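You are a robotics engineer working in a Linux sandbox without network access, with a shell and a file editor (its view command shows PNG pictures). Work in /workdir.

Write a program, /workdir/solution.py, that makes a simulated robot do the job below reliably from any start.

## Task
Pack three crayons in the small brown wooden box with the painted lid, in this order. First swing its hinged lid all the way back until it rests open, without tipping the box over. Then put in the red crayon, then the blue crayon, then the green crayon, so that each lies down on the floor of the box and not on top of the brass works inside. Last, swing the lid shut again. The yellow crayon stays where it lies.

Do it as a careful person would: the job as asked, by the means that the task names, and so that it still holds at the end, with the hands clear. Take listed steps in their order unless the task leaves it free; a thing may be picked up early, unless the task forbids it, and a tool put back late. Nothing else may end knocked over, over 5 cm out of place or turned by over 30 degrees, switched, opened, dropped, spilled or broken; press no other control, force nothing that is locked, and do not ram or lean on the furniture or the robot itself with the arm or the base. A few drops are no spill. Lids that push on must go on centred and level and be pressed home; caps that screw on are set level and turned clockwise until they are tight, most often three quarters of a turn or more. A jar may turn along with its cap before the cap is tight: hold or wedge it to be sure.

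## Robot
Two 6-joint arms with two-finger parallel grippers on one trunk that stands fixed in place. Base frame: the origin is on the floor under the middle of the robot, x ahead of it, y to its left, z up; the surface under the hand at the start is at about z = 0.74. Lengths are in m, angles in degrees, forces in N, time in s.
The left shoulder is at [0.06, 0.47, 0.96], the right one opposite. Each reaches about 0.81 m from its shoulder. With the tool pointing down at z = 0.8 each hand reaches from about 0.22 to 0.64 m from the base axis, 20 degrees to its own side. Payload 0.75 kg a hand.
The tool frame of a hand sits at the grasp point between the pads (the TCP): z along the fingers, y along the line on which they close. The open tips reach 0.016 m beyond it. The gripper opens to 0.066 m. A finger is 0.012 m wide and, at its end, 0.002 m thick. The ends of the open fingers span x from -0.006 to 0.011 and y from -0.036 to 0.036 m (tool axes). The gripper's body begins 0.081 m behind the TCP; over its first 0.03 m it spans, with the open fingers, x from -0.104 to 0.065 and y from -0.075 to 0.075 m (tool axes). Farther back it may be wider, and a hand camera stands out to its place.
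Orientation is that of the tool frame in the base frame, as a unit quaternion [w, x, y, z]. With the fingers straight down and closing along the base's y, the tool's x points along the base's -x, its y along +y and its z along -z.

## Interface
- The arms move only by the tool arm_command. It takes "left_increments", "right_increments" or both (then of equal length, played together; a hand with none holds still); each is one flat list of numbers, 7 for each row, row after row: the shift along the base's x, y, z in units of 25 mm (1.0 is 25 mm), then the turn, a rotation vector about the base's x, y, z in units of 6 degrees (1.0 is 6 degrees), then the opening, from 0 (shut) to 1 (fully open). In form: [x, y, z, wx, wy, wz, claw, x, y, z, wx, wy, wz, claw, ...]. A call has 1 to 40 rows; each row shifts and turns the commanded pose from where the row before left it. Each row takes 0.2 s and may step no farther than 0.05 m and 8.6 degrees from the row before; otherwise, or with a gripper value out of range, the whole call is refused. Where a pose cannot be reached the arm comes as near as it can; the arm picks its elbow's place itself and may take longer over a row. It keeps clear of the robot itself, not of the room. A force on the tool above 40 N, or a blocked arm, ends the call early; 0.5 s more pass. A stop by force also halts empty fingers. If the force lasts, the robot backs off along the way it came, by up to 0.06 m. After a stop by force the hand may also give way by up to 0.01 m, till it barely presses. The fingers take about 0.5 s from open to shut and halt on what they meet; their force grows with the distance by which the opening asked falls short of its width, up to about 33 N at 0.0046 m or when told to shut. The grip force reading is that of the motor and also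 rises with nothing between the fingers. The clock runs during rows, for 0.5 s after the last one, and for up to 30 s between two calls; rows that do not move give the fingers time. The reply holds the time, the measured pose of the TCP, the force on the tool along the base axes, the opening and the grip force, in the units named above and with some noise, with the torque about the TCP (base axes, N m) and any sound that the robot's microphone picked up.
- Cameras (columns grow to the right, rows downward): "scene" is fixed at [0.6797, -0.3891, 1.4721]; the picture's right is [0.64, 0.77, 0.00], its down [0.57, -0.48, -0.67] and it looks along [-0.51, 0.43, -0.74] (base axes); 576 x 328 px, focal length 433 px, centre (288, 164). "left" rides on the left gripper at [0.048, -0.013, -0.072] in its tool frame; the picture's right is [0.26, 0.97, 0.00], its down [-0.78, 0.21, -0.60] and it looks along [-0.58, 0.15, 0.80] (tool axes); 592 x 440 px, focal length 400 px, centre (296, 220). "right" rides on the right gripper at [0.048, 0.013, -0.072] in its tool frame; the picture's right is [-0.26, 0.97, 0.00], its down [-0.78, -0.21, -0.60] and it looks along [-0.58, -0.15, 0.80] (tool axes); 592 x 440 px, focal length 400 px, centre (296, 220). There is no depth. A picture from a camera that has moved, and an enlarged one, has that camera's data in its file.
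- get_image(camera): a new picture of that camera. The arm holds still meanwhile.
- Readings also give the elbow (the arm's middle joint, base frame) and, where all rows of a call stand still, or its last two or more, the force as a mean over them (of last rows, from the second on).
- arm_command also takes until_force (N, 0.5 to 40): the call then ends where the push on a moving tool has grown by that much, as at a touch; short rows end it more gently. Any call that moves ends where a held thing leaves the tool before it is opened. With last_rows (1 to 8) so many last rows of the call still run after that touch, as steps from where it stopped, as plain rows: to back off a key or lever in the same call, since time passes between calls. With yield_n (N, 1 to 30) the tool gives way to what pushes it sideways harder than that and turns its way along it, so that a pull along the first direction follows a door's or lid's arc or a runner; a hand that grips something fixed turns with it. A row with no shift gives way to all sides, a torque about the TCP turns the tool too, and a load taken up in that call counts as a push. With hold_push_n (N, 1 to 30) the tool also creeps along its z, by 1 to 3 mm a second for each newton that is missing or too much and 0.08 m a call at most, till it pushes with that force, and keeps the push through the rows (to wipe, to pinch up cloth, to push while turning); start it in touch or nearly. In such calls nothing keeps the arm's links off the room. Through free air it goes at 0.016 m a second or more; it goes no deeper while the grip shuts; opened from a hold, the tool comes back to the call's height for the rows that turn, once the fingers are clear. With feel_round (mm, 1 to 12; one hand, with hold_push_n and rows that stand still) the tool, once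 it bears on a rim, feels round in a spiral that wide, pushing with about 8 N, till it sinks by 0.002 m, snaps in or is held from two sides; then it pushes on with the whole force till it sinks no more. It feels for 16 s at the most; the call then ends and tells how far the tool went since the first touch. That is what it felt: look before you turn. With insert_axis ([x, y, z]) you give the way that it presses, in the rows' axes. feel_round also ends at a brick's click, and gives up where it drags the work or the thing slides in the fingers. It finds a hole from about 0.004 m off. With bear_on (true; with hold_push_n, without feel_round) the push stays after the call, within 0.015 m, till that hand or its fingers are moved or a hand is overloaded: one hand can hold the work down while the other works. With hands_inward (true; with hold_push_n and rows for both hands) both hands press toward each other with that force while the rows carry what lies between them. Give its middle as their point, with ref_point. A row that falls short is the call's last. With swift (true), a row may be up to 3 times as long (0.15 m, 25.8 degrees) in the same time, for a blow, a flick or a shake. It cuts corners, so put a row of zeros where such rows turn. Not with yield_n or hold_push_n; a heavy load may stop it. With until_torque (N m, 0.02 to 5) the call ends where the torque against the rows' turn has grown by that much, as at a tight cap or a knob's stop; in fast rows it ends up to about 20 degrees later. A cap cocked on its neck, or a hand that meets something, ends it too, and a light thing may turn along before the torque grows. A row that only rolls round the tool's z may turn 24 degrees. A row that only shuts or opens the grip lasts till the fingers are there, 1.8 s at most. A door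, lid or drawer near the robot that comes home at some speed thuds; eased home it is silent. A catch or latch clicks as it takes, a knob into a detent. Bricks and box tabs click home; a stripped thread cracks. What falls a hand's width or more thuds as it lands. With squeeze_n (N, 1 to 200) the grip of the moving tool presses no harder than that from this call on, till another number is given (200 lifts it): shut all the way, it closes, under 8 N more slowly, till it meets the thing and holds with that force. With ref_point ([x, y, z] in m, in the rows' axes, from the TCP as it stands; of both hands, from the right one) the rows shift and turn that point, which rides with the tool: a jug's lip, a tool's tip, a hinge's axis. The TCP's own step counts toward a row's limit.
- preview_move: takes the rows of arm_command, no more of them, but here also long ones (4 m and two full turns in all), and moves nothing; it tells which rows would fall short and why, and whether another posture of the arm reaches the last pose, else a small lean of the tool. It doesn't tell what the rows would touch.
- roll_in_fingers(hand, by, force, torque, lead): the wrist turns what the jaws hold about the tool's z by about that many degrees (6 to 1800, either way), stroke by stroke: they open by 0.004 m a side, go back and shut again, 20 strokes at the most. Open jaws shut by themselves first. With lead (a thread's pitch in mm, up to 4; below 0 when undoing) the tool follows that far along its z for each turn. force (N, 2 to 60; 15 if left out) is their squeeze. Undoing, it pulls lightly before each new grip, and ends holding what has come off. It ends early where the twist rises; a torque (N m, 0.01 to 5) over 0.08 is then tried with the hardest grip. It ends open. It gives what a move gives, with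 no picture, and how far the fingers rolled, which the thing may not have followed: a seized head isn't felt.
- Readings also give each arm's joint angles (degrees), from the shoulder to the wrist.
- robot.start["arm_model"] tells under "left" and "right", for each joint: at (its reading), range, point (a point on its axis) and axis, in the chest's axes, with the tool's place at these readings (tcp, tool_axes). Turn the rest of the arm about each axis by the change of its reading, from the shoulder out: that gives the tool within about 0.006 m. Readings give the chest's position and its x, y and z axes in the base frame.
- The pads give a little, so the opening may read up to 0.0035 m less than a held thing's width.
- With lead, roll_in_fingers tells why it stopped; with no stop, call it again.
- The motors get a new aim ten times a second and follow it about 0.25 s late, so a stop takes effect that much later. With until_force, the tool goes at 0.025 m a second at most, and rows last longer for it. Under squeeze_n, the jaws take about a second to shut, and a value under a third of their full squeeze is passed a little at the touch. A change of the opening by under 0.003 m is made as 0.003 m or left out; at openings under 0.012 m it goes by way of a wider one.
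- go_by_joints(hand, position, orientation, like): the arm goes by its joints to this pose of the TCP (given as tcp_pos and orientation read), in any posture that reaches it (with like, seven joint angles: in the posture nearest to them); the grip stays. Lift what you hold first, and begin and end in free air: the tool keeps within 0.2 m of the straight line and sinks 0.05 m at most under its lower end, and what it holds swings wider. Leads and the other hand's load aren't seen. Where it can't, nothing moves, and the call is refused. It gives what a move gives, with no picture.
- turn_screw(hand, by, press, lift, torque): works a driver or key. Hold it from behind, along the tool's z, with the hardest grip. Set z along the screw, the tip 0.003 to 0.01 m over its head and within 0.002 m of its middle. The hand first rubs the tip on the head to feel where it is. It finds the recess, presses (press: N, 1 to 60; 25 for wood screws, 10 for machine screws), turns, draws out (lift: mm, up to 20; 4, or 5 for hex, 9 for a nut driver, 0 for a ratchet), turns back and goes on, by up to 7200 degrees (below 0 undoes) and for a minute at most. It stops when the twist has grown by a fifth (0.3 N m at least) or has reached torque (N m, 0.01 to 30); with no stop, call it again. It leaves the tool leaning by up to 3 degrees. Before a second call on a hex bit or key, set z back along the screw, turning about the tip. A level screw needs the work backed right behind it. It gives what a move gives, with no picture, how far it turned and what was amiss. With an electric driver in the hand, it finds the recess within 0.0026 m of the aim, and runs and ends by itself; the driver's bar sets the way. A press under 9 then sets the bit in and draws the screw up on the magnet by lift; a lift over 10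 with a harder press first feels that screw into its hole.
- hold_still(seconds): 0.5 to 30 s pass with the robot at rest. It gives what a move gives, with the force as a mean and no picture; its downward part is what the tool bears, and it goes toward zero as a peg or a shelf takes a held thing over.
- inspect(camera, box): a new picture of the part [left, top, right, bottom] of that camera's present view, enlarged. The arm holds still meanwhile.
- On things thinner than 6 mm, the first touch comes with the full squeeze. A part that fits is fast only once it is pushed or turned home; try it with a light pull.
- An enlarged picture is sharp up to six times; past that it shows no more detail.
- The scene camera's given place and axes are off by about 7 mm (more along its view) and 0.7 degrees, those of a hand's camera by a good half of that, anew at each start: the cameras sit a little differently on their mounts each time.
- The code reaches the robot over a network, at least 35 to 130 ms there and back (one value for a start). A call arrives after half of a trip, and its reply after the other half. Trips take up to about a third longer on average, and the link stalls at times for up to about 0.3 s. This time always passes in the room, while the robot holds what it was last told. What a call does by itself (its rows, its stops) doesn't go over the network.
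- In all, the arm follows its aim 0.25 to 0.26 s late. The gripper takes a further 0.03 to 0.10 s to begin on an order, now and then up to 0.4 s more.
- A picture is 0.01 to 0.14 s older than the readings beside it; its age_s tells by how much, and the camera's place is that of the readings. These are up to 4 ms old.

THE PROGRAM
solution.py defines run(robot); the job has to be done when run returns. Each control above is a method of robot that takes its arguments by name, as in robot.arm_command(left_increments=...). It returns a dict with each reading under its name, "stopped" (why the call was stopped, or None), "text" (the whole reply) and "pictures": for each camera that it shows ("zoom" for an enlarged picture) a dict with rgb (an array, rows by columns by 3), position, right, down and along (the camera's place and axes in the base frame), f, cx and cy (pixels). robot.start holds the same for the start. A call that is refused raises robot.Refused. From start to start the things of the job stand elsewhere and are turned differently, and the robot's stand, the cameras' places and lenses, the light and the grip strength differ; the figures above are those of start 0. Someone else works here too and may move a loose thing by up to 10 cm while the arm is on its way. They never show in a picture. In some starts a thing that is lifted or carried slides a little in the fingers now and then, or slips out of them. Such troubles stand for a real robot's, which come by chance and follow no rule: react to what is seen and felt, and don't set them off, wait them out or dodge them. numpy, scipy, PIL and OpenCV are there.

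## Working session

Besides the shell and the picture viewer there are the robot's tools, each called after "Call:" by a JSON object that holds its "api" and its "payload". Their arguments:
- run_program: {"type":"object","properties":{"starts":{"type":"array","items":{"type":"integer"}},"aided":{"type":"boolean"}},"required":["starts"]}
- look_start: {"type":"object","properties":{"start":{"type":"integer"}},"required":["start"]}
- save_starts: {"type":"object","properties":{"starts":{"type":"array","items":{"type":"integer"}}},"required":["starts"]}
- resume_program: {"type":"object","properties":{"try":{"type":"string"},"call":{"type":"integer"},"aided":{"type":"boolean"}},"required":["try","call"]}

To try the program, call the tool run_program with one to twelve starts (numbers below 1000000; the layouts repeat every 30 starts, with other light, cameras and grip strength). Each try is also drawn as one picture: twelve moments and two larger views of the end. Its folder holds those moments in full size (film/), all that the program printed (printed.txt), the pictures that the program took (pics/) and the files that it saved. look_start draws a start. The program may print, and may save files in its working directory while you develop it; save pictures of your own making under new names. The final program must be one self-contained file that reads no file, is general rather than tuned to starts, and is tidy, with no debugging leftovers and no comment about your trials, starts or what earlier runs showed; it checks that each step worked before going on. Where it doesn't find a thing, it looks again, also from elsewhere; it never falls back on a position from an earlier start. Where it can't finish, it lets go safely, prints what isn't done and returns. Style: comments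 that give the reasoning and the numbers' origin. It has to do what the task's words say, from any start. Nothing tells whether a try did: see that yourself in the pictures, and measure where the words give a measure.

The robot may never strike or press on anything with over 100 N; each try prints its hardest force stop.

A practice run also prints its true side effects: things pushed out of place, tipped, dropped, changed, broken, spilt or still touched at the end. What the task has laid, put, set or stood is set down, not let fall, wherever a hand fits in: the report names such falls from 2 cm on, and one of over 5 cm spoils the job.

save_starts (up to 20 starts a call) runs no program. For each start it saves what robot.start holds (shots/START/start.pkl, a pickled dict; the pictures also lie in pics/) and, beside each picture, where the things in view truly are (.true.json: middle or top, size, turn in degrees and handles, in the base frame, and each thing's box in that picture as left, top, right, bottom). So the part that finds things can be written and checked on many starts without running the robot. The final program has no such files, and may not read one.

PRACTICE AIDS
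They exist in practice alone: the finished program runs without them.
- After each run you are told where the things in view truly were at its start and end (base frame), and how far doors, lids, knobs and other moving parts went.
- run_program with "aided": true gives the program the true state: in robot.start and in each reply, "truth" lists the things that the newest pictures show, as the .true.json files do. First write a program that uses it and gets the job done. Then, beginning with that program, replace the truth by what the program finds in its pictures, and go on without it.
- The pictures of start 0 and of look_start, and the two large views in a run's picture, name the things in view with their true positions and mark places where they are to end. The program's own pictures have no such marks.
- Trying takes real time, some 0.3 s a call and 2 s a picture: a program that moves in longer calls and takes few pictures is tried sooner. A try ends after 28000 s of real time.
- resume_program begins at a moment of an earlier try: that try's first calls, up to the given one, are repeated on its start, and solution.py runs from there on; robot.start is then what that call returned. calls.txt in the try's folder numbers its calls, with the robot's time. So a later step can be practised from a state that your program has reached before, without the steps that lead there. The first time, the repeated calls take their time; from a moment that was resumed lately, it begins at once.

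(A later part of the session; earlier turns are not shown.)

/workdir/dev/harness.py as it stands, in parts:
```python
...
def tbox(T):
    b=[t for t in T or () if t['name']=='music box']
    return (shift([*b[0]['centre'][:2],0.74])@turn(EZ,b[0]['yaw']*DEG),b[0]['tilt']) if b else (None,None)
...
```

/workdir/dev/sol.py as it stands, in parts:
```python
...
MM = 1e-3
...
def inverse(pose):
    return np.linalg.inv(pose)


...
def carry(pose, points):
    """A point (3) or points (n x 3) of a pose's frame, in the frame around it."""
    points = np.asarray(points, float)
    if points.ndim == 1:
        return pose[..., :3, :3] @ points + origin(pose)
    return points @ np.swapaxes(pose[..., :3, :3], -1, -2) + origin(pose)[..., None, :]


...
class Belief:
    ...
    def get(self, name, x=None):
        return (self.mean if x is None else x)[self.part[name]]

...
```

View /workdir/start0/pics/000_scene.png

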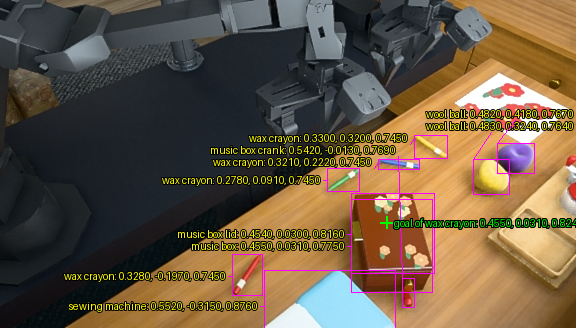

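```bash
cd /workdir; ls runs; ls start0/pics; cat shots/0/pics/*scene*.true.json; ls runs/014_start0 runs/014_start0/film; cat runs/014_start0/printed.txt | tail -30
```

```text
002_start1
004_start15
004_start8
005_start11
005_start22
005_start4
006_start11
006_start28
007_start11
008_start11
009_start11
010_start11
010_start4
011_start11
011_start4
012_start11
013_start0
014_start0
014_start17
015_start0
016_start0
017_start0
018_start0
000_left.json
000_left.png
000_right.json
000_right.png
000_scene.json
000_scene.png
{"time_s": 0.0, "things": [{"name": "music box lid", "centre": [0.454, 0.03, 0.816], "handles": [[0.416, -0.02, 0.816]], "moves": "turns", "axis": [-0.8, 0.6, 0.0], "pivot": [0.489, 0.076, 0.811], "now": -0.0, "shut_open": [0.0, 100.0], "box": [351, 193, 434, 273]}, {"name": "wax crayon", "centre": [0.328, -0.197, 0.745], "size": [0.01, 0.09, 0.011], "yaw": 22.0, "tilt": 0, "foot_top_z": [0.74, 0.751], "box": [232, 254, 262, 295]}, {"name": "music box", "centre": [0.455, 0.031, 0.775], "size": [0.16, 0.11, 0.07], "yaw": -37.0, "tilt": 0, "foot_top_z": [0.74, 0.81], "box": [351, 199, 432, 292]}, {"name": "wax crayon", "centre": [0.321, 0.222, 0.745], "size": [0.01, 0.09, 0.011], "yaw": 128.0, "tilt": 0, "foot_top_z": [0.74, 0.751], "box": [378, 159, 419, 169]}, {"name": "wax crayon", "centre": [0.278, 0.091, 0.745], "size": [0.01, 0.09, 0.011], "yaw": -180.0, "tilt": 0, "foot_top_z": [0.74, 0.751], "box": [327, 168, 359, 191]}, {"name": "sewing run button", "centre": [0.505, -0.21, 0.93], "handles": [[0.501, -0.21, 0.93]], "moves": "slides", "axis": [1.0, 0.0, 0.0], "now": -0.0, "shut_open": [0.0, 0.003]}, {"name": "presser foot", "centre": [0.571, -0.164, 0.858], "handles": [[0.572, -0.142, 0.865]], "moves": "slides", "axis": [0.0, 0.0, -1.0], "now": 0.0003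, "shut_open": [0.0, 0.016]}, {"name": "music box crank", "centre": [0.542, -0.013, 0.769], "handles": [[0.55, -0.019, 0.757]], "moves": "turns", "axis": [-0.8, 0.6, 0.0], "pivot": [0.53, -0.004, 0.785], "now": -0.0, "shut_open": [0.0, 360.0], "box": [402, 278, 414, 307]}, {"name": "wax crayon", "centre": [0.33, 0.32, 0.745], "size": [0.01, 0.09, 0.011], "yaw": 90.0, "tilt": 0, "foot_top_z": [0.74, 0.751], "box": [414, 135, 447, 158]}, {"name": "wool ball", "centre": [0.483, 0.324, 0.764], "size": [0.07, 0.07, 0.055], "yaw": 91.0, "tilt": 11, "foot_top_z": [0.728, 0.8], "box": [473, 159, 509, 194]}, {"name": "sewing machine", "centre": [0.552, -0.315, 0.876], "size": [0.41, 0.185, 0.272], "yaw": -90.0, "tilt": 0, "foot_top_z": [0.74, 1.012], "box": [264, 270, 395, 328]}, {"name": "wool ball", "centre": [0.482, 0.418, 0.767], "size": [0.07, 0.07, 0.055], "yaw": 90.0, "tilt": 6, "foot_top_z": [0.734, 0.799], "box": [497, 143, 534, 173]}]}runs/014_start0:
calls.txt
film
film.png
log.pkl
notes.txt
pics
printed.txt
solution.py
states.pkl

runs/014_start0/film:
00_0s.png
01_47s.png
02_74s.png
03_131s.png
04_205s.png
05_268s.png
06_348s.png
07_437s.png
08_552s.png
09_720s.png
10_762s.png
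11_865s.png
Setback: the fingers missed the blue crayon
Setback: the fingers missed the blue crayon
Setback: the fingers missed the blue crayon
Setback: stopped in row 9 (right hand): the force on the tool passed its limit at 40 N (the readings are from after the
Setback: the fingers missed the blue crayon
Setback: the fingers missed the blue crayon
Setback: the fingers missed the blue crayon
Not done: pack the blue crayon, pack the green crayon, shut the lid
calls 283 cpu 227
```

```bash
cd /workdir; cat dev/harness.py; cat dev/ut.py; ls runs/009_start11 runs/010_start4 runs/012_start11
```

```text
"""Dev wrapper: logs every call, compares beliefs with the truth in aided runs."""
import sys; sys.path.insert(0,'/workdir/dev')
import sol, pickle, time, traceback, builtins
from sol import *
class Rec:
    def __init__(s,robot):
        s.r=robot; s.start=robot.start; s.Refused=robot.Refused; s.log=[('start',{},dict(robot.start))]; s.truth=robot.start.get('truth'); s.f=open('notes.txt','w',buffering=1); s.aided=bool(s.truth)
    def __getattr__(s,n):
        def call(**k):
            o=getattr(s.r,n)(**k); s.log.append((n,k,o))
            if o.get('truth') and o.get('pictures'): s.truth=o['truth']
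            return o
        return call
def fmt(a):
    if isinstance(a,(float,np.floating)): return f'{a:.3g}'
    if isinstance(a,(list,tuple,np.ndarray)): return '['+' '.join(fmt(x) for x in a)+']'
    return str(a)
def tbox(T):
    b=[t for t in T or () if t['name']=='music box']
    return (shift([*b[0]['centre'][:2],0.74])@turn(EZ,b[0]['yaw']*DEG),b[0]['tilt']) if b else (None,None)
def cmp_crayon(R,job,P):
    B,_=tbox(R.truth); C=[t for t in R.truth or () if t['name']=='wax crayon']; p=crayon_place(P)
    o=f" inbox {fmt((crayon_place(inverse(job.belief.box())@P)/[MM,MM,MM,DEG,DEG]).round(1))}"
    if not C: return o
    t=min(C,key=lambda t:length(t['centre']-origin(P)))
    o+=f" err {fmt(((origin(P)-t['centre'])/MM).round(1))} yaw {(p[3]/DEG-t['yaw']-90+180)%360-180:.0f} dip {p[4]/DEG:.0f}/{t['tilt']}"
    if B is not None and length(origin(B)-t['centre'])<.2: o+=f" true inbox {fmt((carry(inverse(B),t['centre'])/MM).round())} z {fmt((np.array(t['foot_top_z'])-.74)/MM)}"
    return o
def make_note(R):
    def note(*a,box=None,crayon=None,miss=None,held=None,peek=None,machine=None):
        o=f'{len(R.log)-1:3d} '+' '.join(fmt(x) for x in a)
        if peek and R.aided: R.get_image(camera=held[1].hand); R.get_image(camera='scene'); box=peek
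        if box:
            B,tilt=tbox(R.truth); L=[t['now'] for t in R.truth or () if t['name']=='music box lid']
            o+=f" box {fmt((box.belief.get('box')/[MM,MM,DEG]).round())} lid {box.belief.lid()/DEG:.1f}"
            if B is not None: D=inverse(B)@box.belief.box(); o+=f" /{fmt(L)} err {fmt((origin(D)[:2]/MM).round(1))} {rotation_vector(D)[2]/DEG:.1f}"+(f' TILT {tilt}' if tilt else '')
        if machine and machine.machine is not None:
            o+=fmt([*origin(machine.machine)[:2],rotation_vector(machine.machine)[2]/DEG])
            M=[t for t in R.start.get('truth') or () if t['name']=='sewing machine']
            if M: o+=f" true {M[0]['centre']} {M[0]['yaw']+90}"
        if crayon: o+=cmp_crayon(R,crayon,crayon.crayon())
        if held: o+=cmp_crayon(R,held[0],held[1].tool()@held[0].held)
        if miss:
            F=[e[2][miss[0].hand+'_contact_force'] for e in R.log if miss[0].hand+'_contact_force' in e[2]][-1]
            o+=f" miss {fmt(((origin(miss[0].tool())-origin(miss[1]))/MM).round(1))} {length(rotation_vector(inverse(miss[1])@miss[0].tool()))/DEG:.1f} F {fmt(F)}"
        print(o,file=R.f)
    return note
STATES={}
def snap(job,name):
    R=job.robot; keep={id(R):R}
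    for k in ('first_views','lenses'): keep[id(getattr(job,k))]=getattr(job,k)
    d=copy.deepcopy(job.__dict__,keep); d['robot']=None
    for a in d['arms'].values(): a.robot=None
    STATES.setdefault(len(R.log)-1,d); sol.note('snap',name)
def wrap(name):
    f=getattr(sol.Job,name)
    def g(job,*a,**k): snap(job,name); return f(job,*a,**k)
    setattr(sol.Job,name,g)
for n in ('pack','put_in','swing_lid'): wrap(n)
def restore(R,run,call):
    job=sol.Job.__new__(sol.Job); job.__dict__.update(pickle.load(open(f'/workdir/runs/{run}/states.pkl','rb'))[call]); job.robot=R
    for a in job.arms.values(): a.robot=R
    R.log=[('skip',{},{})]*call+R.log; R.aided=True
    return job
def run(robot,resume=None,body=None):
    R=Rec(robot); sol.note=make_note(R); t=time.process_time()
    def pr(*a):
        sol.note('##',*a)
        if a[0]!='Done:': builtins.print(*[str(x)[:110] for x in a])
    sol.print=pr
    try:
        if resume: body(restore(R,*resume))
        else: sol.run(R)
    except Exception: traceback.print_exc(); traceback.print_exc(file=R.f)
    finally:
        pickle.dump(R.log,open('log.pkl','wb')); pickle.dump(STATES,open('states.pkl','wb')); print('calls',len(R.log),'cpu',round(time.process_time()-t))
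import sys; sys.path.insert(0,'/workdir/dev')
import sol
from sol import *
import pickle,json,time
from PIL import Image
np.set_printoptions(suppress=True,linewidth=220,precision=4)
def readpose(o,h):
    w,x,y,z=o[h+'_orientation']; T=shift(o[h+'_tcp_pos']); T[:3,:3]=Rotation.from_quat([x,y,z,w]).as_matrix(); return T
def things(s): return json.load(open(f'/workdir/shots/{s}/pics/000_scene.true.json'))['things']
def truebox(T):
    b=[t for t in T if t['name']=='music box'][0]
    return shift([*b['centre'][:2],0.74])@turn(EZ,b['yaw']*DEG)
def draw(view,outline,x,im=None,col=None):
    if im is None: im=np.clip(view.rgb,0,255).astype(np.uint8).copy()
    place,n,k,w=outline(x); uv=view.pixels(place(x))
    for p,kk in zip(uv,k): cv2.circle(im,tuple((p*16).astype(int)),14,col or [(255,0,255),(0,255,255),(0,0,255),(255,0,0),(0,255,0),(0,255,0),(0,255,0)][kk],-1,cv2.LINE_AA,4)
    return im
def label(im,t): cv2.putText(im,t,(3,14),0,0.5,(0,0,0),3,cv2.LINE_AA); cv2.putText(im,t,(3,14),0,0.5,(255,255,0),1,cv2.LINE_AA); return im
def tile(ims,cols,sc=1,out='/workdir/tmp/a.png'):
    ims=[cv2.resize(i,None,fx=sc,fy=sc,interpolation=cv2.INTER_AREA if sc<1 else cv2.INTER_CUBIC) for i in ims]
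    h=max(i.shape[0] for i in ims); w=max(i.shape[1] for i in ims); W=np.zeros((h*((len(ims)+cols-1)//cols),w*cols,3),np.uint8)
    for k,i in enumerate(ims): W[k//cols*h:k//cols*h+i.shape[0],k%cols*w:k%cols*w+i.shape[1]]=i if i.ndim==3 else i[...,None]
    Image.fromarray(W).save(out)
def start(s): return pickle.load(open(f'/workdir/shots/{s}/start.pkl','rb'))
def truth(s):
    s%=30; T=things(s)
    C=[shift(t['centre'])@turn(EZ,(t['yaw']+90)*DEG) for t in T if t['name']=='wax crayon']
    if s==3: C.append(shift([.445,.445,.745])@turn(EZ,45*DEG)@shift([-.078-.222,-.715+.635,0])@turn(EZ,np.pi))
    return dict(zip(('red','blue','green','yellow'),C),box=truebox(T),machine=C[3]@turn(EZ,np.pi)@shift([.222,-.635,-.005]))
runs/009_start11:
calls.txt
film
film.png
log.pkl
pics
printed.txt
solution.py

runs/010_start4:
calls.txt
film
film.png
pics
printed.txt
solution.py

runs/012_start11:
calls.txt
film
film.png
log.pkl
pics
printed.txt
solution.py
```

```bash
cd /workdir; cat dev/exp.py; cat dev/mj.py
```

```text
import harness, sol
from sol import *
def state(job,arm,tag):
    R=job.robot; R.get_image(camera=arm.hand); T1=R.truth; 
    if sum(t['name']=='music box' for t in T1)==0: R.get_image(camera='scene')
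    B,tilt=harness.tbox(R.truth); b=[t for t in R.truth if t['name']=='music box'][0]
    o=f"box {b['centre']} {b['yaw']} {tilt} |"
    for t in R.truth:
        if t['name']=='wax crayon' and length(origin(B)-t['centre'])<.15:
            o+=f" {harness.fmt((carry(inverse(B),t['centre'])/MM).round(1))} yaw {(t['yaw']+90-b['yaw']+180)%360-180:.0f} tilt {t['tilt']} z {harness.fmt((np.array(t['foot_top_z'])-.74)/MM)} |"
    if job.held is not None: o+=' believed tip '+harness.fmt((carry(inverse(job.belief.box())@arm.tool()@job.held,CRAYON_HALF*EX)/MM).round(1))
    sol.print(tag,*o.split('|'))
def at(job,x,y,z,head,slope,roll=0):
    return job.belief.box()@gripping(shift(np.array([x,y,z])*MM)@turn(EZ,head*DEG)@turn(EY,slope*DEG)@shift(-CRAYON_HALF*EX),job.held,roll*DEG)
def probe1(job):
    h='left'; arm=job.arms[h]; H=180
    job.approach_box(h,inverse(job.belief.box())@at(job,-20,-3,90,H,35))
    job.track_box(job.check_hold(h),.3)
    arm.move(at(job,-20,-3,50,H,35)); arm.settle(at(job,-20,-3,50,H,35)); job.track_box(job.check_hold(h),.3)
    state(job,arm,'hover')
    arm.move(at(job,-20,-3,23,H,35),CREEPING,True); state(job,arm,'teeth')
    arm.move(at(job,-20,-3,50,H,42)); arm.move(at(job,-30,-38,50,H,42)); arm.settle(at(job,-30,-40,45,H,42)); job.track_box(job.check_hold(h),.5); arm.settle(at(job,-30,-40,45,H,42))
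    state(job,arm,'hover front')
    arm.move(at(job,-30,-40.5,23,H,42),CREEPING,True); state(job,arm,'front')
    job.let_go(arm,RELEASE_OPENING); arm.move(backed_off(arm.tool(),.04)); state(job,arm,'dropped')
def go_in(job,h,x,y,H,slope,roll):
    arm=job.arms[h]; r=roll*np.sign(np.cos(H*DEG))
    job.approach_box(h,inverse(job.belief.box())@at(job,x,y-8,95,H,slope,r))
    job.track_box(job.check_hold(h),.3)
    arm.move(at(job,x,y-3,58,H,slope,r)); arm.settle(at(job,x,y-1,55,H,slope,r)); job.track_box(job.check_hold(h),.3)
    arm.move(at(job,x,y,38,H,slope,r),CREEPING); return arm,r
def probe2(job):
    arm,r=go_in(job,'right',22,36,-3,26,56)
    state(job,arm,'low')
    arm.move(at(job,22,36,25,-3,26,r),2*MM,True); state(job,arm,'in')
    job.let_go(arm,RELEASE_OPENING); arm.move(backed_off(arm.tool(),.05)); state(job,arm,'dropped')
    job.locate_crayon('blue'); job.survey_box('left',2); job.take('blue','left',np.array([1,3*DEG,-.031]),0); harness.snap(job,'blue')
    probe3(job)
def probe3(job):
    arm,r=go_in(job,'left',-21,40,180,26,50)
    state(job,arm,'low')
    arm.move(at(job,-21,41,30,179,26,r),2*MM,True); state(job,arm,'on A')
    arm.move(at(job,-21,34.5,29,179,26,r),2*MM,True); state(job,arm,'wedged')
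    arm.move(at(job,-21,41,27,180,26,-35),2*MM,True); state(job,arm,'at wall')
    job.let_go(arm,RELEASE_OPENING); arm.move(backed_off(arm.tool(),.05)); state(job,arm,'dropped')
def tip(job,x,y,z,lx,ly,tw):
    return job.belief.box()@shift(np.array([x,y,z])*MM)@leaning(np.array([lx,ly,tw])*DEG)@shift(-PAD_MIDDLE*EX-PAD_END*EZ)
def probe4(job):
    h='left'; arm=job.arms[h]; L=(0,-27,TW)
    job.approach_box(h,inverse(job.belief.box())@tip(job,55,-8,90,*L),0)
    arm.move(tip(job,64,-8,55,*L)); arm.settle(tip(job,66,-8,52,*L)); state(job,arm,'hover')
    for z in (42,38,35,32,29,26):
        arm.move(tip(job,66,-8,z,*L),2*MM,True); F=job.robot.log[-1][2]['left_contact_force']
        state(job,arm,f'z {z} F {F} tip {(carry(inverse(job.belief.box())@arm.tool(),PAD_MIDDLE*EX+PAD_END*EZ)/MM).round()}')
    arm.move(tip(job,55,-8,90,*L)); state(job,arm,'after')
TW=-90
def vx(job,x,y,z,head,slope,roll):
    T=turn(EZ,head*DEG)@turn(EY,slope*DEG); P=carry(T@turn(EX,roll*DEG),corners(CRAYON))
    return job.belief.box()@gripping(shift(np.array([x,y,z])*MM-P[P[:,2].argmin()])@T,job.held,roll*DEG)
def probe5(job):
    h='left'; arm=job.arms[h]; O=(179,30,-35); wall,bar=38.8,34.5
    job.approach_box(h,inverse(job.belief.box())@vx(job,-40,28,92,*O))
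    job.track_box(job.check_hold(h),.3)
    arm.move(vx(job,-52,35,55,*O)); arm.settle(vx(job,-54,36,50,*O)); job.track_box(job.check_hold(h),.3); state(job,arm,'hover')
    x=-56
    for ax in (14,10,10):
        arm.move([vx(job,x,wall+2,36,*O),vx(job,x,wall+2,25,*O)],CREEPING,True); state(job,arm,'on'); x+=ax
        arm.move([vx(job,x,bar-2,25,*O)],2*MM,True); state(job,arm,'raked'); arm.move(vx(job,x,bar,38,*O),CREEPING,True)
    x+=16
    arm.move([vx(job,x,wall+2,36,*O),vx(job,x,wall+2,25,*O),vx(job,x,bar-2,25,*O)],2*MM,True); state(job,arm,'wedged'); arm.move(vx(job,x,bar,40,*O),CREEPING,True); state(job,arm,'up'); harness.snap(job,'up')
def probe6(job):
    h='left'; arm=job.arms[h]; O=(179,45,-45); wall,bar=39.9,35.9
    job.approach_box(h,inverse(job.belief.box())@vx(job,-40,28,85,*O))
    job.track_box(job.check_hold(h),.3)
    arm.move(vx(job,-56,35,55,*O)); arm.settle(vx(job,-60,36,45,*O)); job.track_box(job.check_hold(h),.3); state(job,arm,'hover')
    z=22; arm.move(vx(job,-62,wall,z,*O),CREEPING,True); state(job,arm,'down')
    x=-54
    for ax in (6,6,6,6,6,6):
        arm.move([vx(job,x-4,wall+2,z,*O),vx(job,x,wall+1.5,z,*O),vx(job,x+ax,bar-2,z,*O)],2*MM,True); x+=ax
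        state(job,arm,'raked'); arm.move(vx(job,x-4,bar,z,*O),2*MM,True)
    arm.move(vx(job,x,bar,40,*O),CREEPING,True)
    x+=18
    arm.move([vx(job,x,wall+2,38,*O),vx(job,x,wall+2,25,*O),vx(job,x,bar-2,25,*O)],2*MM,True); state(job,arm,'wedged'); arm.move(vx(job,x,bar,40,*O),CREEPING,True); state(job,arm,'up'); harness.snap(job,'up')
"""My own little physics model of box and crayons, from the measurements."""
import mujoco
from ut import *
def model(mu=.8,sol_t=.005,dt=.002,by=16.5,condim=4,extra='',n=2,comb=-34):
    def b(x,y,z): c=block(x,y,z); return '<geom type="box" pos="%g %g %g" size="%g %g %g"/>'%(*c.mean(0),*(c[1]-c[0])/2)
    g=b((-80,80),(-55,55),(0,20))+b((-80,80),(47,55),(0,70))+b((-80,80),(-55,-47),(0,70))+b((72,80),(-55,55),(0,70))+b((-80,-72),(-55,55),(0,70))+b((-50,50),(comb,4),(28,34))
    g+=f'<geom type="capsule" fromto="-.0512 {by/1e3} .038 .0512 {by/1e3} .038" size=".012"/>'
    cr=''.join(f'<body pos="0 {.2+.05*i} .01"><freejoint/><geom type="box" size=".045 .005 .00525" mass=".007"/></body>' for i in range(n))
    return mujoco.MjModel.from_xml_string(f'<mujoco><option timestep="{dt}" cone="elliptic" impratio="10" integrator="implicitfast"/><default><geom friction="{mu} .003 .0001" condim="{condim}" solref="{sol_t} 1" solimp=".95 .99 .001"/></default><worldbody><geom type="plane" size="1 1 1"/>{g}{cr}{extra}</worldbody></mujoco>')
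def put(d,i,T):
    x,y,z,w=Rotation.from_matrix(T[:3,:3]).as_quat(); d.qpos[7*i:7*i+7]=[*origin(T),w,x,y,z]; d.qvel[6*i:6*i+6]=0
def get(d,i):
    w,x,y,z=d.qpos[7*i+3:7*i+7]; return shift(d.qpos[7*i:7*i+3])@turn(Rotation.from_quat([x,y,z,w]).as_rotvec())
BAR=corners(block((-45,45),(-5,5),(-5.25,5.25)))
def pose(x,y,slope,roll,yaw=0,lift=0):
    T=shift([x*MM,y*MM,0])@turn(EZ,yaw*DEG)@turn(EY,slope*DEG)@turn(EX,roll*DEG)@shift(-.045*EX)
    return shift(EZ*(.02+lift*MM-carry(T,BAR)[:,2].min()))@T
def desc(T):
    e=carry(T,along_crayon([45,-45]))/MM
    return np.array([e[0,0],e[0,1],e[1,1],e[0,2],e[1,2],np.arctan2(T[2,1],T[2,2])/DEG])
def free(m,d): mujoco.mj_forward(m,d); return d.ncon==0 or d.contact.dist.min()>-1.5e-4
class Rake:
    """Box and crayon A free, crayon B on a soft xyz carriage; the carriage's point is B's lowest vertex."""
    def __init__(s,mu,mut,st,slope,roll,yaw,A,k=(1500,1500,600)):
        def b(x,y,z): c=block(x,y,z); return '<geom type="box" friction="%g .003 .0001" density="500" pos="%g %g %g" size="%g %g %g"/>'%(mut,*c.mean(0),*(c[1]-c[0])/2)
        g=b((-80,80),(-55,55),(0,20))+b((-80,80),(47,55),(20,70))+b((-80,80),(-55,-47),(20,70))+b((72,80),(-47,47),(20,70))+b((-80,-72),(-47,47),(20,70))+b((-50,50),(-34,4),(28,34))
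        g+=f'<geom type="capsule" fromto="-.0512 .0165 .038 .0512 .0165 .038" size=".012"/>'
        T=turn(EZ,yaw*DEG)@turn(EY,slope*DEG)@turn(EX,roll*DEG); P=carry(T,BAR); T=shift(-P[P[:,2].argmin()])@T; s.T=T
        x,y,z,w=Rotation.from_matrix(T[:3,:3]).as_quat()
        J=''.join(f'<joint name="j{i}" type="slide" axis="{a}" damping="{2*np.sqrt(k[i])}"/>' for i,a in enumerate(('1 0 0','0 1 0','0 0 1')))
        act=''.join(f'<position joint="j{i}" kp="{k[i]}"/>' for i in range(3))
        s.m=mujoco.MjModel.from_xml_string(f'''<mujoco><option timestep=".002" cone="elliptic" impratio="10" integrator="implicitfast"/><default><geom friction="{mu} .003 .0001" condim="4" solref="{st} 1" solimp=".95 .99 .001"/></default><worldbody><geom type="plane" size="1 1 1" friction="{mut} .003 .0001"/>
        <body><freejoint/><geom type="box" size=".045 .005 .00525" mass=".007"/></body><body pos="0 .3 .01"><freejoint/><geom type="box" size=".045 .005 .00525" mass=".007"/></body><body><freejoint/>{g}</body>
        <body gravcomp="1">{J}<geom type="box" size=".045 .005 .00525" mass="1" pos="%g %g %g" quat="{w} {x} {y} {z}"/></body></worldbody><actuator>{act}</actuator></mujoco>'''%tuple(origin(T)))
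        s.d=mujoco.MjData(s.m); put(s.d,0,A); s.d.qpos[21:]=s.d.ctrl[:]=[.05,.036,.06]
    def go(s,p,v=15):
        a=s.d.ctrl.copy(); p=np.array(p)*MM; n=int(length(p-a)/MM/v/.02)+1
        for c in np.linspace(a,p,n): s.d.ctrl[:]=c; mujoco.mj_step(s.m,s.d,10)
        mujoco.mj_step(s.m,s.d,100)
    def A(s,i=0): return desc(inverse(get(s.d,2))@get(s.d,i))
    def box(s): B=get(s.d,2); return np.array([*origin(B)[:2]/MM,rotation_vector(B)[2]/DEG])
    def release(s):
        put(s.d,1,shift(s.d.qpos[21:])@s.T); s.d.qpos[23]=s.d.ctrl[2]=.3; mujoco.mj_step(s.m,s.d,500)
```

```bash
cd /workdir; cat > dev/t_all.py <<'E'
from ut import *
import glob,harness
for f in sorted(glob.glob('/workdir/runs/*/log.pkl')):
    try: L=pickle.load(open(f,'rb'))
    except Exception as e: print(f,e); continue
    seen=set(); shown=False
    for i,e in enumerate(L):
        o=e[2] if isinstance(e,tuple) else e
        T=o.get('truth') if isinstance(o,dict) else None
        if not T: continue
        B,tilt=harness.tbox(T)
        if B is None: continue
        b=[t for t in T if t['name']=='music box'][0]
        for t in T:
            if 'music' in t['name'] and t['name'] not in('music box','music box lid','music box crank') and not shown and '014_start0' in f: print(t); shown=True
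            if t['name']=='wax crayon':
                p=carry(inverse(B),t['centre'])/MM
                if abs(p[0])<75 and abs(p[1])<50 and p[2]<48:
                    k=(tuple(t['centre']),t['yaw'],t['tilt'])
                    if k in seen: continue
                    seen.add(k); print(f.split('/')[-2],i,p.round(1),'yaw',(t['yaw']+90-b['yaw']+180)%360-180,'tilt',t['tilt'],(np.array(t['foot_top_z'])-.74)/MM,t['size'],'w',o.get('left_grip_width'),o.get('right_grip_width'))
E
cd dev; OMP_NUM_THREADS=1 python t_all.py | cut -c1-170
```

```text
009_start11 16 [ 6.9 39.6 27. ] yaw 178.0 tilt 4 [21. 32.] [0.01, 0.09, 0.011] w None None
009_start11 20 [ 6.7 41.3 25. ] yaw 179.0 tilt 0 [20. 31.] [0.01, 0.09, 0.011] w None None
009_start11 39 [ 5.9 41.  25. ] yaw 179.0 tilt 0 [20. 31.] [0.01, 0.09, 0.011] w None None
009_start11 43 [ 5.9 41.  25. ] yaw 179.0 tilt 0 [20. 31.] [0.01, 0.09, 0.011] w None None
009_start11 59 [ 7.2 40.6 26. ] yaw 179.0 tilt 1 [20. 31.] [0.01, 0.09, 0.011] w None None
009_start11 62 [ 7.2 40.6 26. ] yaw 179.0 tilt 0 [20. 31.] [0.01, 0.09, 0.011] w None None
009_start11 66 [ 7.2 40.6 25. ] yaw 179.0 tilt 0 [20. 31.] [0.01, 0.09, 0.011] w None None
009_start11 66 [-6.5 -4.8 39. ] yaw 166.0 tilt 90 [34. 44.] [0.01, 0.09, 0.011] w None None
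013_start0 66 [-13.1  37.3  45. ] yaw -15.0 tilt 45 [20. 71.] [0.01, 0.09, 0.011] w 0.066 0.0096
013_start0 69 [-17.   40.5  25. ] yaw 1.0 tilt 0 [20. 31.] [0.01, 0.09, 0.011] w 0.066 0.0144
013_start0 100 [-17.8  39.9  25. ] yaw 0.0 tilt 0 [20. 31.] [0.01, 0.09, 0.011] w 0.0144 0.0657
013_start0 100 [68.  -1.7 42. ] yaw -90.0 tilt 22 [20. 64.] [0.01, 0.09, 0.011] w 0.0144 0.0657
{'name': 'music box barrel', 'centre': [0.468, 0.048, 0.778], 'moves': 'turns', 'axis': [-0.78, 0.63, 0.0], 'pivot': [0.468, 0.048, 0.778], 'now': 0.0, 'shut_open': [0.0,
014_start0 71 [ 1.2 38.3 46. ] yaw -16.0 tilt 43 [20. 72.] [0.01, 0.09, 0.011] w 0.066 0.0096
014_start0 74 [-3.5 41.5 25. ] yaw 0.0 tilt 0 [20. 31.] [0.01, 0.09, 0.011] w 0.066 0.0156
014_start0 113 [66.3  3.4 44. ] yaw -90.0 tilt 23 [21. 66.] [0.01, 0.09, 0.011] w 0.0144 0.0657
014_start0 135 [-4.2 41.7 25. ] yaw 0.0 tilt 0 [20. 31.] [0.01, 0.09, 0.011] w 0.0657 0.021
014_start0 135 [67.1  2.9 44. ] yaw -90.0 tilt 23 [21. 66.] [0.01, 0.09, 0.011] w 0.0657 0.021
014_start0 139 [-4.1 42.  25. ] yaw 0.0 tilt 0 [20. 31.] [0.01, 0.09, 0.011] w 0.0657 0.0213
014_start0 139 [66.8  2.8 44. ] yaw -90.0 tilt 23 [21. 66.] [0.01, 0.09, 0.011] w 0.0657 0.0213
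014_start0 140 [-4.1 42.  25. ] yaw 0.0 tilt 0 [20. 31.] [0.01, 0.09, 0.011] w 0.0657 0.0
014_start0 140 [66.2  3.6 44. ] yaw -90.0 tilt 23 [21. 66.] [0.01, 0.09, 0.011] w 0.0657 0.0
014_start0 160 [-4.2 41.5 25. ] yaw 0.0 tilt 0 [20. 31.] [0.01, 0.09, 0.011] w 0.0657 0.0216
014_start0 160 [66.2  2.4 44. ] yaw -90.0 tilt 23 [21. 66.] [0.01, 0.09, 0.011] w 0.0657 0.0216
014_start0 161 [67.1  3.  44. ] yaw -90.0 tilt 23 [21. 66.] [0.01, 0.09, 0.011] w 0.0657 0.0216
014_start0 164 [-3.3 42.4 25. ] yaw 0.0 tilt 0 [20. 31.] [0.01, 0.09, 0.011] w 0.0657 0.0219
014_start0 164 [67.4  2.  44. ] yaw -90.0 tilt 23 [21. 66.] [0.01, 0.09, 0.011] w 0.0657 0.0219
014_start0 165 [66.8  2.9 44. ] yaw -90.0 tilt 23 [21. 66.] [0.01, 0.09, 0.011] w 0.0657 0.0
014_start0 185 [-4.2 41.4 25. ] yaw 0.0 tilt 0 [20. 31.] [0.01, 0.09, 0.011] w 0.0657 0.021
014_start0 185 [66.3  2.5 44. ] yaw -90.0 tilt 23 [21. 66.] [0.01, 0.09, 0.011] w 0.0657 0.021
014_start0 186 [-4.8 42.2 25. ] yaw 0.0 tilt 0 [20. 31.] [0.01, 0.09, 0.011] w 0.0657 0.0213
014_start0 188 [66.3  2.5 44. ] yaw -90.0 tilt 23 [21. 66.] [0.01, 0.09, 0.011] w 0.0657 0.0213
014_start0 189 [-3.3 42.4 25. ] yaw 0.0 tilt 0 [20. 31.] [0.01, 0.09, 0.011] w 0.0657 0.021
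014_start0 189 [67.1  3.  44. ] yaw -90.0 tilt 23 [21. 66.] [0.01, 0.09, 0.011] w 0.0657 0.021
014_start0 208 [67.1  3.  44. ] yaw -90.0 tilt 23 [21. 67.] [0.01, 0.09, 0.011] w 0.0657 0.0237
014_start0 210 [-3.3 42.4 25. ] yaw 0.0 tilt 0 [20. 31.] [0.01, 0.09, 0.011] w 0.0657 0.0207
014_start0 210 [66.6  2.6 44. ] yaw -90.0 tilt 23 [21. 66.] [0.01, 0.09, 0.011] w 0.0657 0.0207
014_start0 211 [67.5  3.  44. ] yaw -90.0 tilt 23 [21. 66.] [0.01, 0.09, 0.011] w 0.0657 0.021
014_start0 214 [-4.3 41.6 25. ] yaw 0.0 tilt 0 [20. 31.] [0.01, 0.09, 0.011] w 0.0657 0.0207
014_start0 214 [66.6  3.6 44. ] yaw -90.0 tilt 23 [21. 67.] [0.01, 0.09, 0.011] w 0.0657 0.0207
014_start0 231 [-3.2 43.  25. ] yaw 0.0 tilt 0 [20. 31.] [0.01, 0.09, 0.011] w 0.0657 0.021
014_start0 231 [66.7  2.5 44. ] yaw -90.0 tilt 23 [21. 67.] [0.01, 0.09, 0.011] w 0.0657 0.021
014_start0 233 [-3.5 42.2 25. ] yaw 0.0 tilt 0 [20. 31.] [0.01, 0.09, 0.011] w 0.0657 0.021
014_start0 233 [67.7  2.8 43. ] yaw -90.0 tilt 23 [20. 66.] [0.01, 0.09, 0.011] w 0.0657 0.021
014_start0 234 [-3.7 41.9 25. ] yaw 0.0 tilt 0 [20. 31.] [0.01, 0.09, 0.011] w 0.0657 0.021
014_start0 234 [67.4  2.5 44. ] yaw -90.0 tilt 23 [21. 67.] [0.01, 0.09, 0.011] w 0.0657 0.021
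014_start0 237 [-3.1 41.6 25. ] yaw 0.0 tilt 0 [20. 31.] [0.01, 0.09, 0.011] w 0.0657 0.021
014_start0 237 [66.7  2.  43. ] yaw -91.0 tilt 22 [21. 65.] [0.01, 0.09, 0.011] w 0.0657 0.021
014_start0 238 [64.8  1.3 43. ] yaw -107.0 tilt 45 [20. 67.] [0.01, 0.09, 0.011] w 0.0657 0.0
014_start0 239 [64.8  1.3 43. ] yaw -107.0 tilt 44 [20. 67.] [0.01, 0.09, 0.011] w 0.0657 0.0
014_start0 256 [-3.9 42.  25. ] yaw 0.0 tilt 0 [20. 31.] [0.01, 0.09, 0.011] w 0.0657 0.0207
014_start0 256 [64.8  2.2 43. ] yaw -104.0 tilt 41 [20. 66.] [0.01, 0.09, 0.011] w 0.0657 0.0207
014_start0 257 [-2.9 41.1 25. ] yaw 0.0 tilt 0 [20. 31.] [0.01, 0.09, 0.011] w 0.0657 0.021
014_start0 257 [64.8  1.1 43. ] yaw -105.0 tilt 41 [20. 66.] [0.01, 0.09, 0.011] w 0.0657 0.021
014_start0 260 [-4.1 42.4 25. ] yaw 0.0 tilt 0 [20. 31.] [0.01, 0.09, 0.011] w 0.0657 0.0207
014_start0 260 [64.7  1.8 43. ] yaw -102.0 tilt 37 [21. 65.] [0.01, 0.09, 0.011] w 0.0657 0.0207
014_start0 261 [-3.1 42.6 25. ] yaw 0.0 tilt 0 [20. 31.] [0.01, 0.09, 0.011] w 0.0657 0.0
014_start0 261 [64.7  1.8 44. ] yaw -101.0 tilt 34 [22. 65.] [0.01, 0.09, 0.011] w 0.0657 0.0
014_start0 274 [-4.1 41.2 25. ] yaw 0.0 tilt 0 [20. 31.] [0.01, 0.09, 0.011] w 0.0657 0.0219
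014_start0 274 [64.5  1.7 44. ] yaw -100.0 tilt 34 [22. 65.] [0.01, 0.09, 0.011] w 0.0657 0.0219
014_start0 278 [-4.1 42.  25. ] yaw 0.0 tilt 0 [20. 31.] [0.01, 0.09, 0.011] w 0.0657 0.0219
014_start0 278 [63.9  1.2 43. ] yaw -103.0 tilt 37 [20. 66.] [0.01, 0.09, 0.011] w 0.0657 0.0219
014_start0 279 [-3.1 42.2 25. ] yaw 0.0 tilt 0 [20. 31.] [0.01, 0.09, 0.011] w 0.0657 0.0
014_start0 279 [63.9  1.2 44. ] yaw -114.0 tilt 53 [20. 68.] [0.01, 0.09, 0.011] w 0.0657 0.0
014_start0 280 [63.9  1.2 44. ] yaw -112.0 tilt 51 [20. 68.] [0.01, 0.09, 0.011] w 0.0657 0.0
014_start17 74 [-2.1 40.8 25. ] yaw 178.0 tilt 0 [20. 31.] [0.01, 0.09, 0.011] w 0.0661 0.0144
014_start17 128 [-64.5  -2.   43. ] yaw -125.0 tilt 65 [20. 65.] [0.01, 0.09, 0.011] w 0.0657 0.0144
014_start17 197 [-1.2 40.3 25. ] yaw 178.0 tilt 0 [20. 31.] [0.01, 0.09, 0.011] w 0.0657 0.0217
014_start17 197 [-64.5  -2.   43. ] yaw -126.0 tilt 65 [20. 66.] [0.01, 0.09, 0.011] w 0.0657 0.0217
014_start17 199 [-1.9 40.3 25. ] yaw 178.0 tilt 0 [20. 31.] [0.01, 0.09, 0.011] w 0.0657 0.022
014_start17 199 [-64.9  -1.7  43. ] yaw -120.0 tilt 61 [20. 65.] [0.01, 0.09, 0.011] w 0.0657 0.022
014_start17 200 [-2.6 40.2 25. ] yaw 179.0 tilt 0 [20. 31.] [0.01, 0.09, 0.011] w 0.0657 0.0118
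014_start17 200 [-65.7  -2.4  42. ] yaw -137.0 tilt 75 [22. 62.] [0.01, 0.09, 0.011] w 0.0657 0.0118
014_start17 201 [-3.7 41.2 34. ] yaw 179.0 tilt 5 [25. 43.] [0.01, 0.09, 0.011] w 0.0657 0.0122
014_start17 203 [-5.  40.8 44. ] yaw 179.0 tilt 9 [31. 56.] [0.01, 0.09, 0.011] w 0.0657 0.0133
014_start17 207 [-65.8  -2.4  46. ] yaw -177.0 tilt 89 [25. 67.] [0.01, 0.09, 0.011] w 0.0657 0.008
014_start17 208 [-67.2  -2.8  43. ] yaw -180.0 tilt 90 [22. 64.] [0.01, 0.09, 0.011] w 0.0657 0.022
015_start0 98 [-3.5 41.5 25. ] yaw 0.0 tilt 0 [20. 31.] [0.01, 0.09, 0.011] w 0.0096 0.0657
015_start0 104 [-3.5 41.5 26. ] yaw 0.0 tilt 0 [20. 31.] [0.01, 0.09, 0.011] w 0.0096 0.0657
015_start0 110 [-4.8 42.2 25. ] yaw 0.0 tilt 0 [20. 31.] [0.01, 0.09, 0.011] w 0.0096 0.0657
015_start0 112 [-4.2 41.4 25. ] yaw 0.0 tilt 0 [20. 31.] [0.01, 0.09, 0.011] w 0.0096 0.0657
015_start0 121 [ 20.5 -41.8  25. ] yaw -180.0 tilt 0 [20. 31.] [0.01, 0.09, 0.011] w 0.0144 0.0657
016_start0 119 [-3.5 41.5 25. ] yaw 0.0 tilt 0 [20. 31.] [0.01, 0.09, 0.011] w 0.0657 0.0657
016_start0 119 [66.8  1.3 43. ] yaw -90.0 tilt 23 [20. 66.] [0.01, 0.09, 0.011] w 0.0657 0.0657
016_start0 136 [66.8  1.3 42. ] yaw -90.0 tilt 23 [20. 64.] [0.01, 0.09, 0.011] w 0.0 0.0657
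016_start0 137 [66.8  1.3 42. ] yaw -90.0 tilt 22 [20. 64.] [0.01, 0.09, 0.011] w None None
016_start0 140 [-4.2 40.8 25. ] yaw 0.0 tilt 0 [20. 31.] [0.01, 0.09, 0.011] w 0.0 0.0657
016_start0 140 [66.8  1.3 42. ] yaw -90.0 tilt 22 [20. 64.] [0.01, 0.09, 0.011] w 0.0 0.0657
017_start0 98 [-3.5 41.5 25. ] yaw 0.0 tilt 0 [20. 31.] [0.01, 0.09, 0.011] w 0.0096 0.0657
017_start0 110 [-4.1 42.2 25. ] yaw 0.0 tilt 0 [20. 31.] [0.01, 0.09, 0.011] w 0.0096 0.0657
017_start0 112 [ 0.8 41.9 25. ] yaw 0.0 tilt 1 [20. 31.] [0.01, 0.09, 0.011] w 0.0096 0.0657
017_start0 114 [ 1.6 42.5 25. ] yaw 0.0 tilt 0 [20. 31.] [0.01, 0.09, 0.011] w 0.0096 0.0657
017_start0 117 [ 4.4 41.5 25. ] yaw 0.0 tilt 1 [20. 31.] [0.01, 0.09, 0.011] w 0.0096 0.0657
017_start0 119 [ 4.4 41.5 25. ] yaw 0.0 tilt 0 [20. 31.] [0.01, 0.09, 0.011] w 0.0096 0.0657
017_start0 122 [ 5.8 41.3 25. ] yaw 0.0 tilt 1 [20. 31.] [0.01, 0.09, 0.011] w 0.0096 0.0657
017_start0 124 [ 5.8 41.3 25. ] yaw 0.0 tilt 0 [20. 31.] [0.01, 0.09, 0.011] w 0.0096 0.0657
017_start0 125 [ 7.2 41.1 25. ] yaw 0.0 tilt 0 [20. 31.] [0.01, 0.09, 0.011] w 0.0096 0.0657
018_start0 98 [-3.5 41.5 25. ] yaw 0.0 tilt 0 [20. 31.] [0.01, 0.09, 0.011] w 0.0096 0.0657
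018_start0 112 [ 5.1 41.4 25. ] yaw 0.0 tilt 0 [20. 31.] [0.01, 0.09, 0.011] w 0.0096 0.0657
018_start0 115 [10.1 41.6 25. ] yaw 0.0 tilt 0 [20. 31.] [0.01, 0.09, 0.011] w 0.0096 0.0657
018_start0 118 [15.7 41.  25. ] yaw 0.0 tilt 0 [20. 31.] [0.01, 0.09, 0.011] w 0.0096 0.0657
018_start0 121 [22.9 41.7 25. ] yaw 1.0 tilt 0 [20. 31.] [0.01, 0.09, 0.011] w 0.0096 0.0657
018_start0 124 [27.1 41.2 25. ] yaw 0.0 tilt 0 [20. 31.] [0.01, 0.09, 0.011] w 0.0096 0.0657
018_start0 127 [27.  40.9 25. ] yaw 1.0 tilt 0 [20. 31.] [0.01, 0.09, 0.011] w 0.0096 0.0657
018_start0 130 [27.7 40.5 25. ] yaw 0.0 tilt 0 [20. 31.] [0.01, 0.09, 0.011] w 0.0096 0.0657
018_start0 133 [25.6 41.1 25. ] yaw 1.0 tilt 0 [20. 31.] [0.01, 0.09, 0.011] w 0.0096 0.0657
```

```bash
cd /workdir; cat runs/009_start11/printed.txt | tail -30 | cut -c1-220; cat dev/exp009.py | tail -50; ls runs/009_start11/pics | tail; tail -5 runs/009_start11/calls.txt | cut -c1-200
```

```text
t=97.6 left at [0.4267 0.1093 0.8159] err [-77.3 -40.4  20.7] [-9.3  2.  10.1] F [-1.4, 1.5, 15.6] w 0.0 gf 25.6 q [48.8, 45.8, 0.0, 66.8, -11.6, 73.8, 38.0] ['stops so far: 1, the hardest at 46 N']
    [('lid', [0.514, 0.182, 0.866], 100.0, None), ('', [0.477, 0.121, 0.775], -31.0, 0)]
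  CR [(array([ -10., -325.,    5.]), 160.0, 0, [0.74, 0.751]), (array([ 1., 39., 25.]), 58.0, 0, [0.76, 0.771]), (array([-120., -188.,    5.]), -93.0, 0, [0.74, 0.751]), (array([-161.,   93.,    5.]), 90.0, 0, [0.74, 0.7
t=100.1 left at [0.4286 0.111  0.817 ] err [-75.4 -38.7  21.8] [-9.3  1.8 10. ] F [5.7, -5.0, 3.5] w 0.0156 gf 0.0 q [48.6, 45.7, 0.0, 66.9, -11.8, 73.7, 37.8] ['stops so far: 1, the hardest at 46 N']
t=103.5 left at [0.3998 0.0557 0.9764] err [-78.8 -39.6   6.2] [-8.8  2.9 10.3] F [-15.9, 23.7, -7.0] w 0.016 gf 0.0 q [54.4, 50.9, 0.0, 26.0, -10.7, 110.9, 36.5] ['stops so far: 1, the hardest at 46 N']
t=105.8 left at [0.3993 0.0558 0.971 ] err [-79.3 -39.5   0.8] [-8.3  3.2 10.2] F [-8.8, 14.2, -8.6] w 0.066 gf 0.0 q [54.4, 50.8, 0.0, 27.2, -10.5, 110.2, 36.5] ['stops so far: 1, the hardest at 46 N']
t=107.3 left at [0.3422 0.1295 0.9562] err [-80.7 -40.4  -3.8] [-5.3  6.9 10.3] F [13.0, -14.6, 1.0] w 0.066 gf 0.1 q [46.4, 18.3, 0.0, 85.7, 9.1, 76.3, 29.6] ['stops so far: 1, the hardest at 46 N']
t=109.0 left at [0.2228 0.1559 1.0062] err [-77.2 -44.1   6.2] [-8.   2.6 10. ] F [7.4, -12.3, 0.4] w 0.066 gf 0.1 q [59.3, -4.1, 0.0, 105.6, 6.1, 72.5, 67.8] ['stops so far: 1, the hardest at 46 N']
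    [('lid', [0.508, 0.177, 0.866], 100.0, None), ('', [0.474, 0.115, 0.775], -29.0, 0)]
  CR [(array([ -10., -325.,    5.]), 160.0, 0, [0.74, 0.751]), (array([-2., 32., 25.]), 60.0, 0, [0.76, 0.771]), (array([-120., -188.,    5.]), -93.0, 0, [0.74, 0.751]), (array([-161.,   93.,    5.]), 90.0, 0, [0.74, 0.7
gbj 110.5 [0.3773, 0.2709, 0.9517] [0.382 0.27  0.956]
t=112.5 left at [0.3795 0.271  0.7967] err [-2.5  1.   0.7] [ 0.1  0.3 -0.2] F [2.2, -2.8, 6.0] w 0.0462 gf 0.0 q [31.8, 22.8, 0.0, 113.6, 0.2, 44.1, 31.4] ['stops so far: 1, the hardest at 46 N']
STOP stopped in row 9 (left hand): the force on the tool passed its limit at 44 N (the readings are from after the stop); the commanded pose is now the measured one
t=114.9 left at [0.3806 0.2707 0.7562] err [-1.4  0.7 14.2] [0.2 0.6 0.2] F [-1.2, 0.5, 3.7] w 0.0466 gf 1.6 q [31.8, 28.9, 0.0, 113.6, 0.4, 38.1, 31.6] ['stops so far: 2, the hardest at 46 N', 'stopped in row 9 (left ha
t=117.8 left at [0.3812 0.2704 0.7562] err [ 0.6 -0.3  0. ] [-0.2 -0.2  0.1] F [5.8, -3.2, 1.8] w 0.0096 gf 18.6 q [31.8, 28.9, 0.0, 113.7, 0.3, 37.8, 31.7] ['stops so far: 2, the hardest at 46 N']
    [('lid', [0.508, 0.177, 0.866], 100.0, None), ('', [0.474, 0.115, 0.775], -29.0, 0)]
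t=120.4 left at [0.3844 0.269  0.9953] err [  2.4  -1.  -10.7] [ 0.6  1.3 -0.3] F [-0.3, -1.4, -8.3] w 0.0096 gf 18.7 q [31.7, 6.3, 0.0, 94.6, 0.2, 80.6, 31.3] ['stops so far: 2, the hardest at 46 N']
t=122.8 left at [0.4519 0.0748 0.9732] err [-4.4 27.3  4.4] [-1.7  0.6  3. ] F [-6.0, 6.9, -1.1] w 0.0096 gf 18.6 q [47.9, 57.0, 0.0, 14.0, -8.0, 112.2, 23.0] ['left hand out of reach, approached as far as the arm can: r
t=126.2 left at [0.4661 0.1205 0.8527] err [-11.3  27.7 -16.1] [-0.3  2.   2.8] F [20.2, -20.8, -1.7] w 0.0096 gf 18.5 q [43.6, 47.2, 0.0, 56.3, -7.7, 81.6, 22.7] ['stops so far: 2, the hardest at 46 N']
    [('lid', [0.508, 0.177, 0.866], 100.0, None), ('', [0.474, 0.115, 0.775], -29.0, 0)]
t=131.0 left at [0.4727 0.1251 0.8068] err [-9.  23.3 13. ] [-2.3 -0.2  2.8] F [1.8, -2.8, 10.0] w 0.0096 gf 18.9 q [42.8, 48.5, 0.0, 63.0, -8.2, 70.5, 23.5] ['stops so far: 2, the hardest at 46 N']
    [('lid', [0.509, 0.18, 0.866], 100.0, None), ('', [0.474, 0.116, 0.776], -29.0, 1)]
  CR [(array([ -10., -325.,    5.]), 160.0, 0, [0.74, 0.751]), (array([-1., 33., 26.]), 60.0, 1, [0.76, 0.771]), (array([-120., -188.,    5.]), -93.0, 0, [0.74, 0.751]), (array([-17.,  -1.,  56.]), 69.0, 7, [0.788, 0.803
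t=133.2 left at [0.4711 0.1241 0.8068] err [-10.6  22.3  13. ] [-2.4  0.1  2.6] F [-11.7, 9.1, -0.5] w 0.0164 gf 0.0 q [42.9, 48.5, 0.0, 62.9, -8.1, 70.7, 23.4] ['stops so far: 2, the hardest at 46 N']
t=136.5 left at [0.4495 0.0737 0.9739] err [-6.8 26.2  5.1] [-1.8  0.   2.7] F [-14.5, 17.5, -4.8] w 0.0164 gf 0.0 q [48.3, 53.8, 0.0, 20.3, -8.2, 108.8, 23.7] ['stops so far: 2, the hardest at 46 N']
t=138.2 left at [0.4495 0.0738 0.9746] err [-6.8 26.3  5.8] [-1.8  0.   2.9] F [8.5, -9.9, 5.1] w 0.066 gf 0.1 q [48.3, 53.8, 0.0, 20.1, -8.1, 109.0, 23.7] ['stops so far: 2, the hardest at 46 N']
t=139.8 left at [0.4161 0.1946 0.9516] err [-6.8 24.7 -8.4] [-0.2  1.8  3. ] F [14.8, -11.5, 0.9] w 0.066 gf 0.1 q [37.2, 20.9, 0.0, 82.2, 1.3, 78.2, 14.9] ['stops so far: 2, the hardest at 46 N']
t=141.5 left at [0.2992 0.2227 0.9993] err [-0.8 22.7 -0.7] [-0.9  0.2  2.9] F [10.5, -9.5, 1.3] w 0.066 gf 0.0 q [45.5, -2.0, 0.0, 104.0, 0.9, 77.5, 48.1] ['stops so far: 2, the hardest at 46 N']
    [('lid', [0.509, 0.178, 0.866], 100.0, None), ('', [0.474, 0.117, 0.775], -29.0, 0)]
  CR [(array([ -10., -325.,    5.]), 160.0, 0, [0.74, 0.751]), (array([-1., 34., 25.]), 60.0, 0, [0.76, 0.771]), (array([-120., -188.,    5.]), -93.0, 0, [0.74, 0.751]), (array([-18., -11.,  39.]), 47.0, 90, [0.774, 0.78
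import sys; sys.path.insert(0,'/workdir/dev')
from lib0 import *
def run(robot):
    robot.start.update(robot.hold_still(seconds=0.5)); robot.start['pictures']=robot.get_image(camera='scene')['pictures']
    b=Bot(robot); c,B=np.array([0.487,0.118,0.74]),Rz(-25*D)
    h='left'
    def sync(P,Q):
        x,y,z,w=Rot.from_matrix(Q).as_quat()
        b.o=robot.go_by_joints(hand=h,position=list(map(float,P)),orientation=[w,x,y,z]); b.cmd[h]=(np.array(P),Q); print('gbj',b.o['time'],b.o[h+'_tcp_pos'],P)
    def report():
        o=robot.get_image(camera='scene')
        print('  CR',[(np.round(B.T@(t['centre']-c)*1000),t['yaw'],t['tilt'],t['foot_top_z']) for t in o['truth'] if t['name']=='wax crayon'])
    tip=np.array([0.002,0,0.011])
    for (x,y,yaw),off,gam,beta,tgt in [((0.288,0.188,8),0.03,25,22,(0.03,0.040,0.046)),((0.3,-0.005,-91),0,0,22,(0,0.040,0.05)),((0.38,0.27,90),0,0,10,(0,-0.015,0.048))]:
        Q=Rz((yaw-90)*D)@DOWN
        if Q[0,0]>0.5: Q=Rz(np.pi)@Q
        P=np.array([x,y,0.745])-Q@(tip+[off,0,0])
        sync(P+[0,0,0.2],Q)
        b.go(h,P+[0,0,0.04],Q,g=0.7,still=1); b.pic(h)
        b.go(h,P+[0,0,-0.014],Q,step=0.008,still=2); b.pic(h)
        b.path(h,[],g=0,still=1,squeeze_n=15); b.pic(h); b.zoom(P,0.06)
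        b.go(h,P+[0,0,0.25],Q)
        Q=B@Rx(beta*D)@Ry(-gam*D)@DOWN
        P=c+B@tgt-Q@tip
        b.go(h,P+B@[0,-0.06,0.17],Q)
        b.path(h,[(P+B@[0,-0.01,0.07],Q)],step=0.01,still=2); b.pic(h); b.zoom(c+[0,0,0.04],0.07)
        b.path(h,[(P+B@[0,0,0.04],Q),(P-[0,0,0.005],Q)],step=0.005,still=3); b.pic(h); b.zoom(c+[0,0,0.04],0.07); report()
        b.path(h,[],g=0.25,still=3);b.pic(h)
        b.go(h,P+B@[0,-0.06,0.17],Q,step=0.015); b.path(h,[],g=1,still=1)
        b.go(h,c+B@[-0.08,0.02,0.22],B@DOWN);b.pic(h)
        b.go(h,[0.3,0.2,1.0],DOWN); b.zoom(c+[0,0,0.04],0.07); report()
    b.save()
124_scene.json
124_scene.png
126_left.json
126_left.png
131_left.json
131_left.png
133_zoom.json
133_zoom.png
134_scene.json
134_scene.png
106 139.8 s arm_command
107 139.9 s get_image
108 141.5 s arm_command
109 141.6 s inspect
110 141.7 s get_image
```

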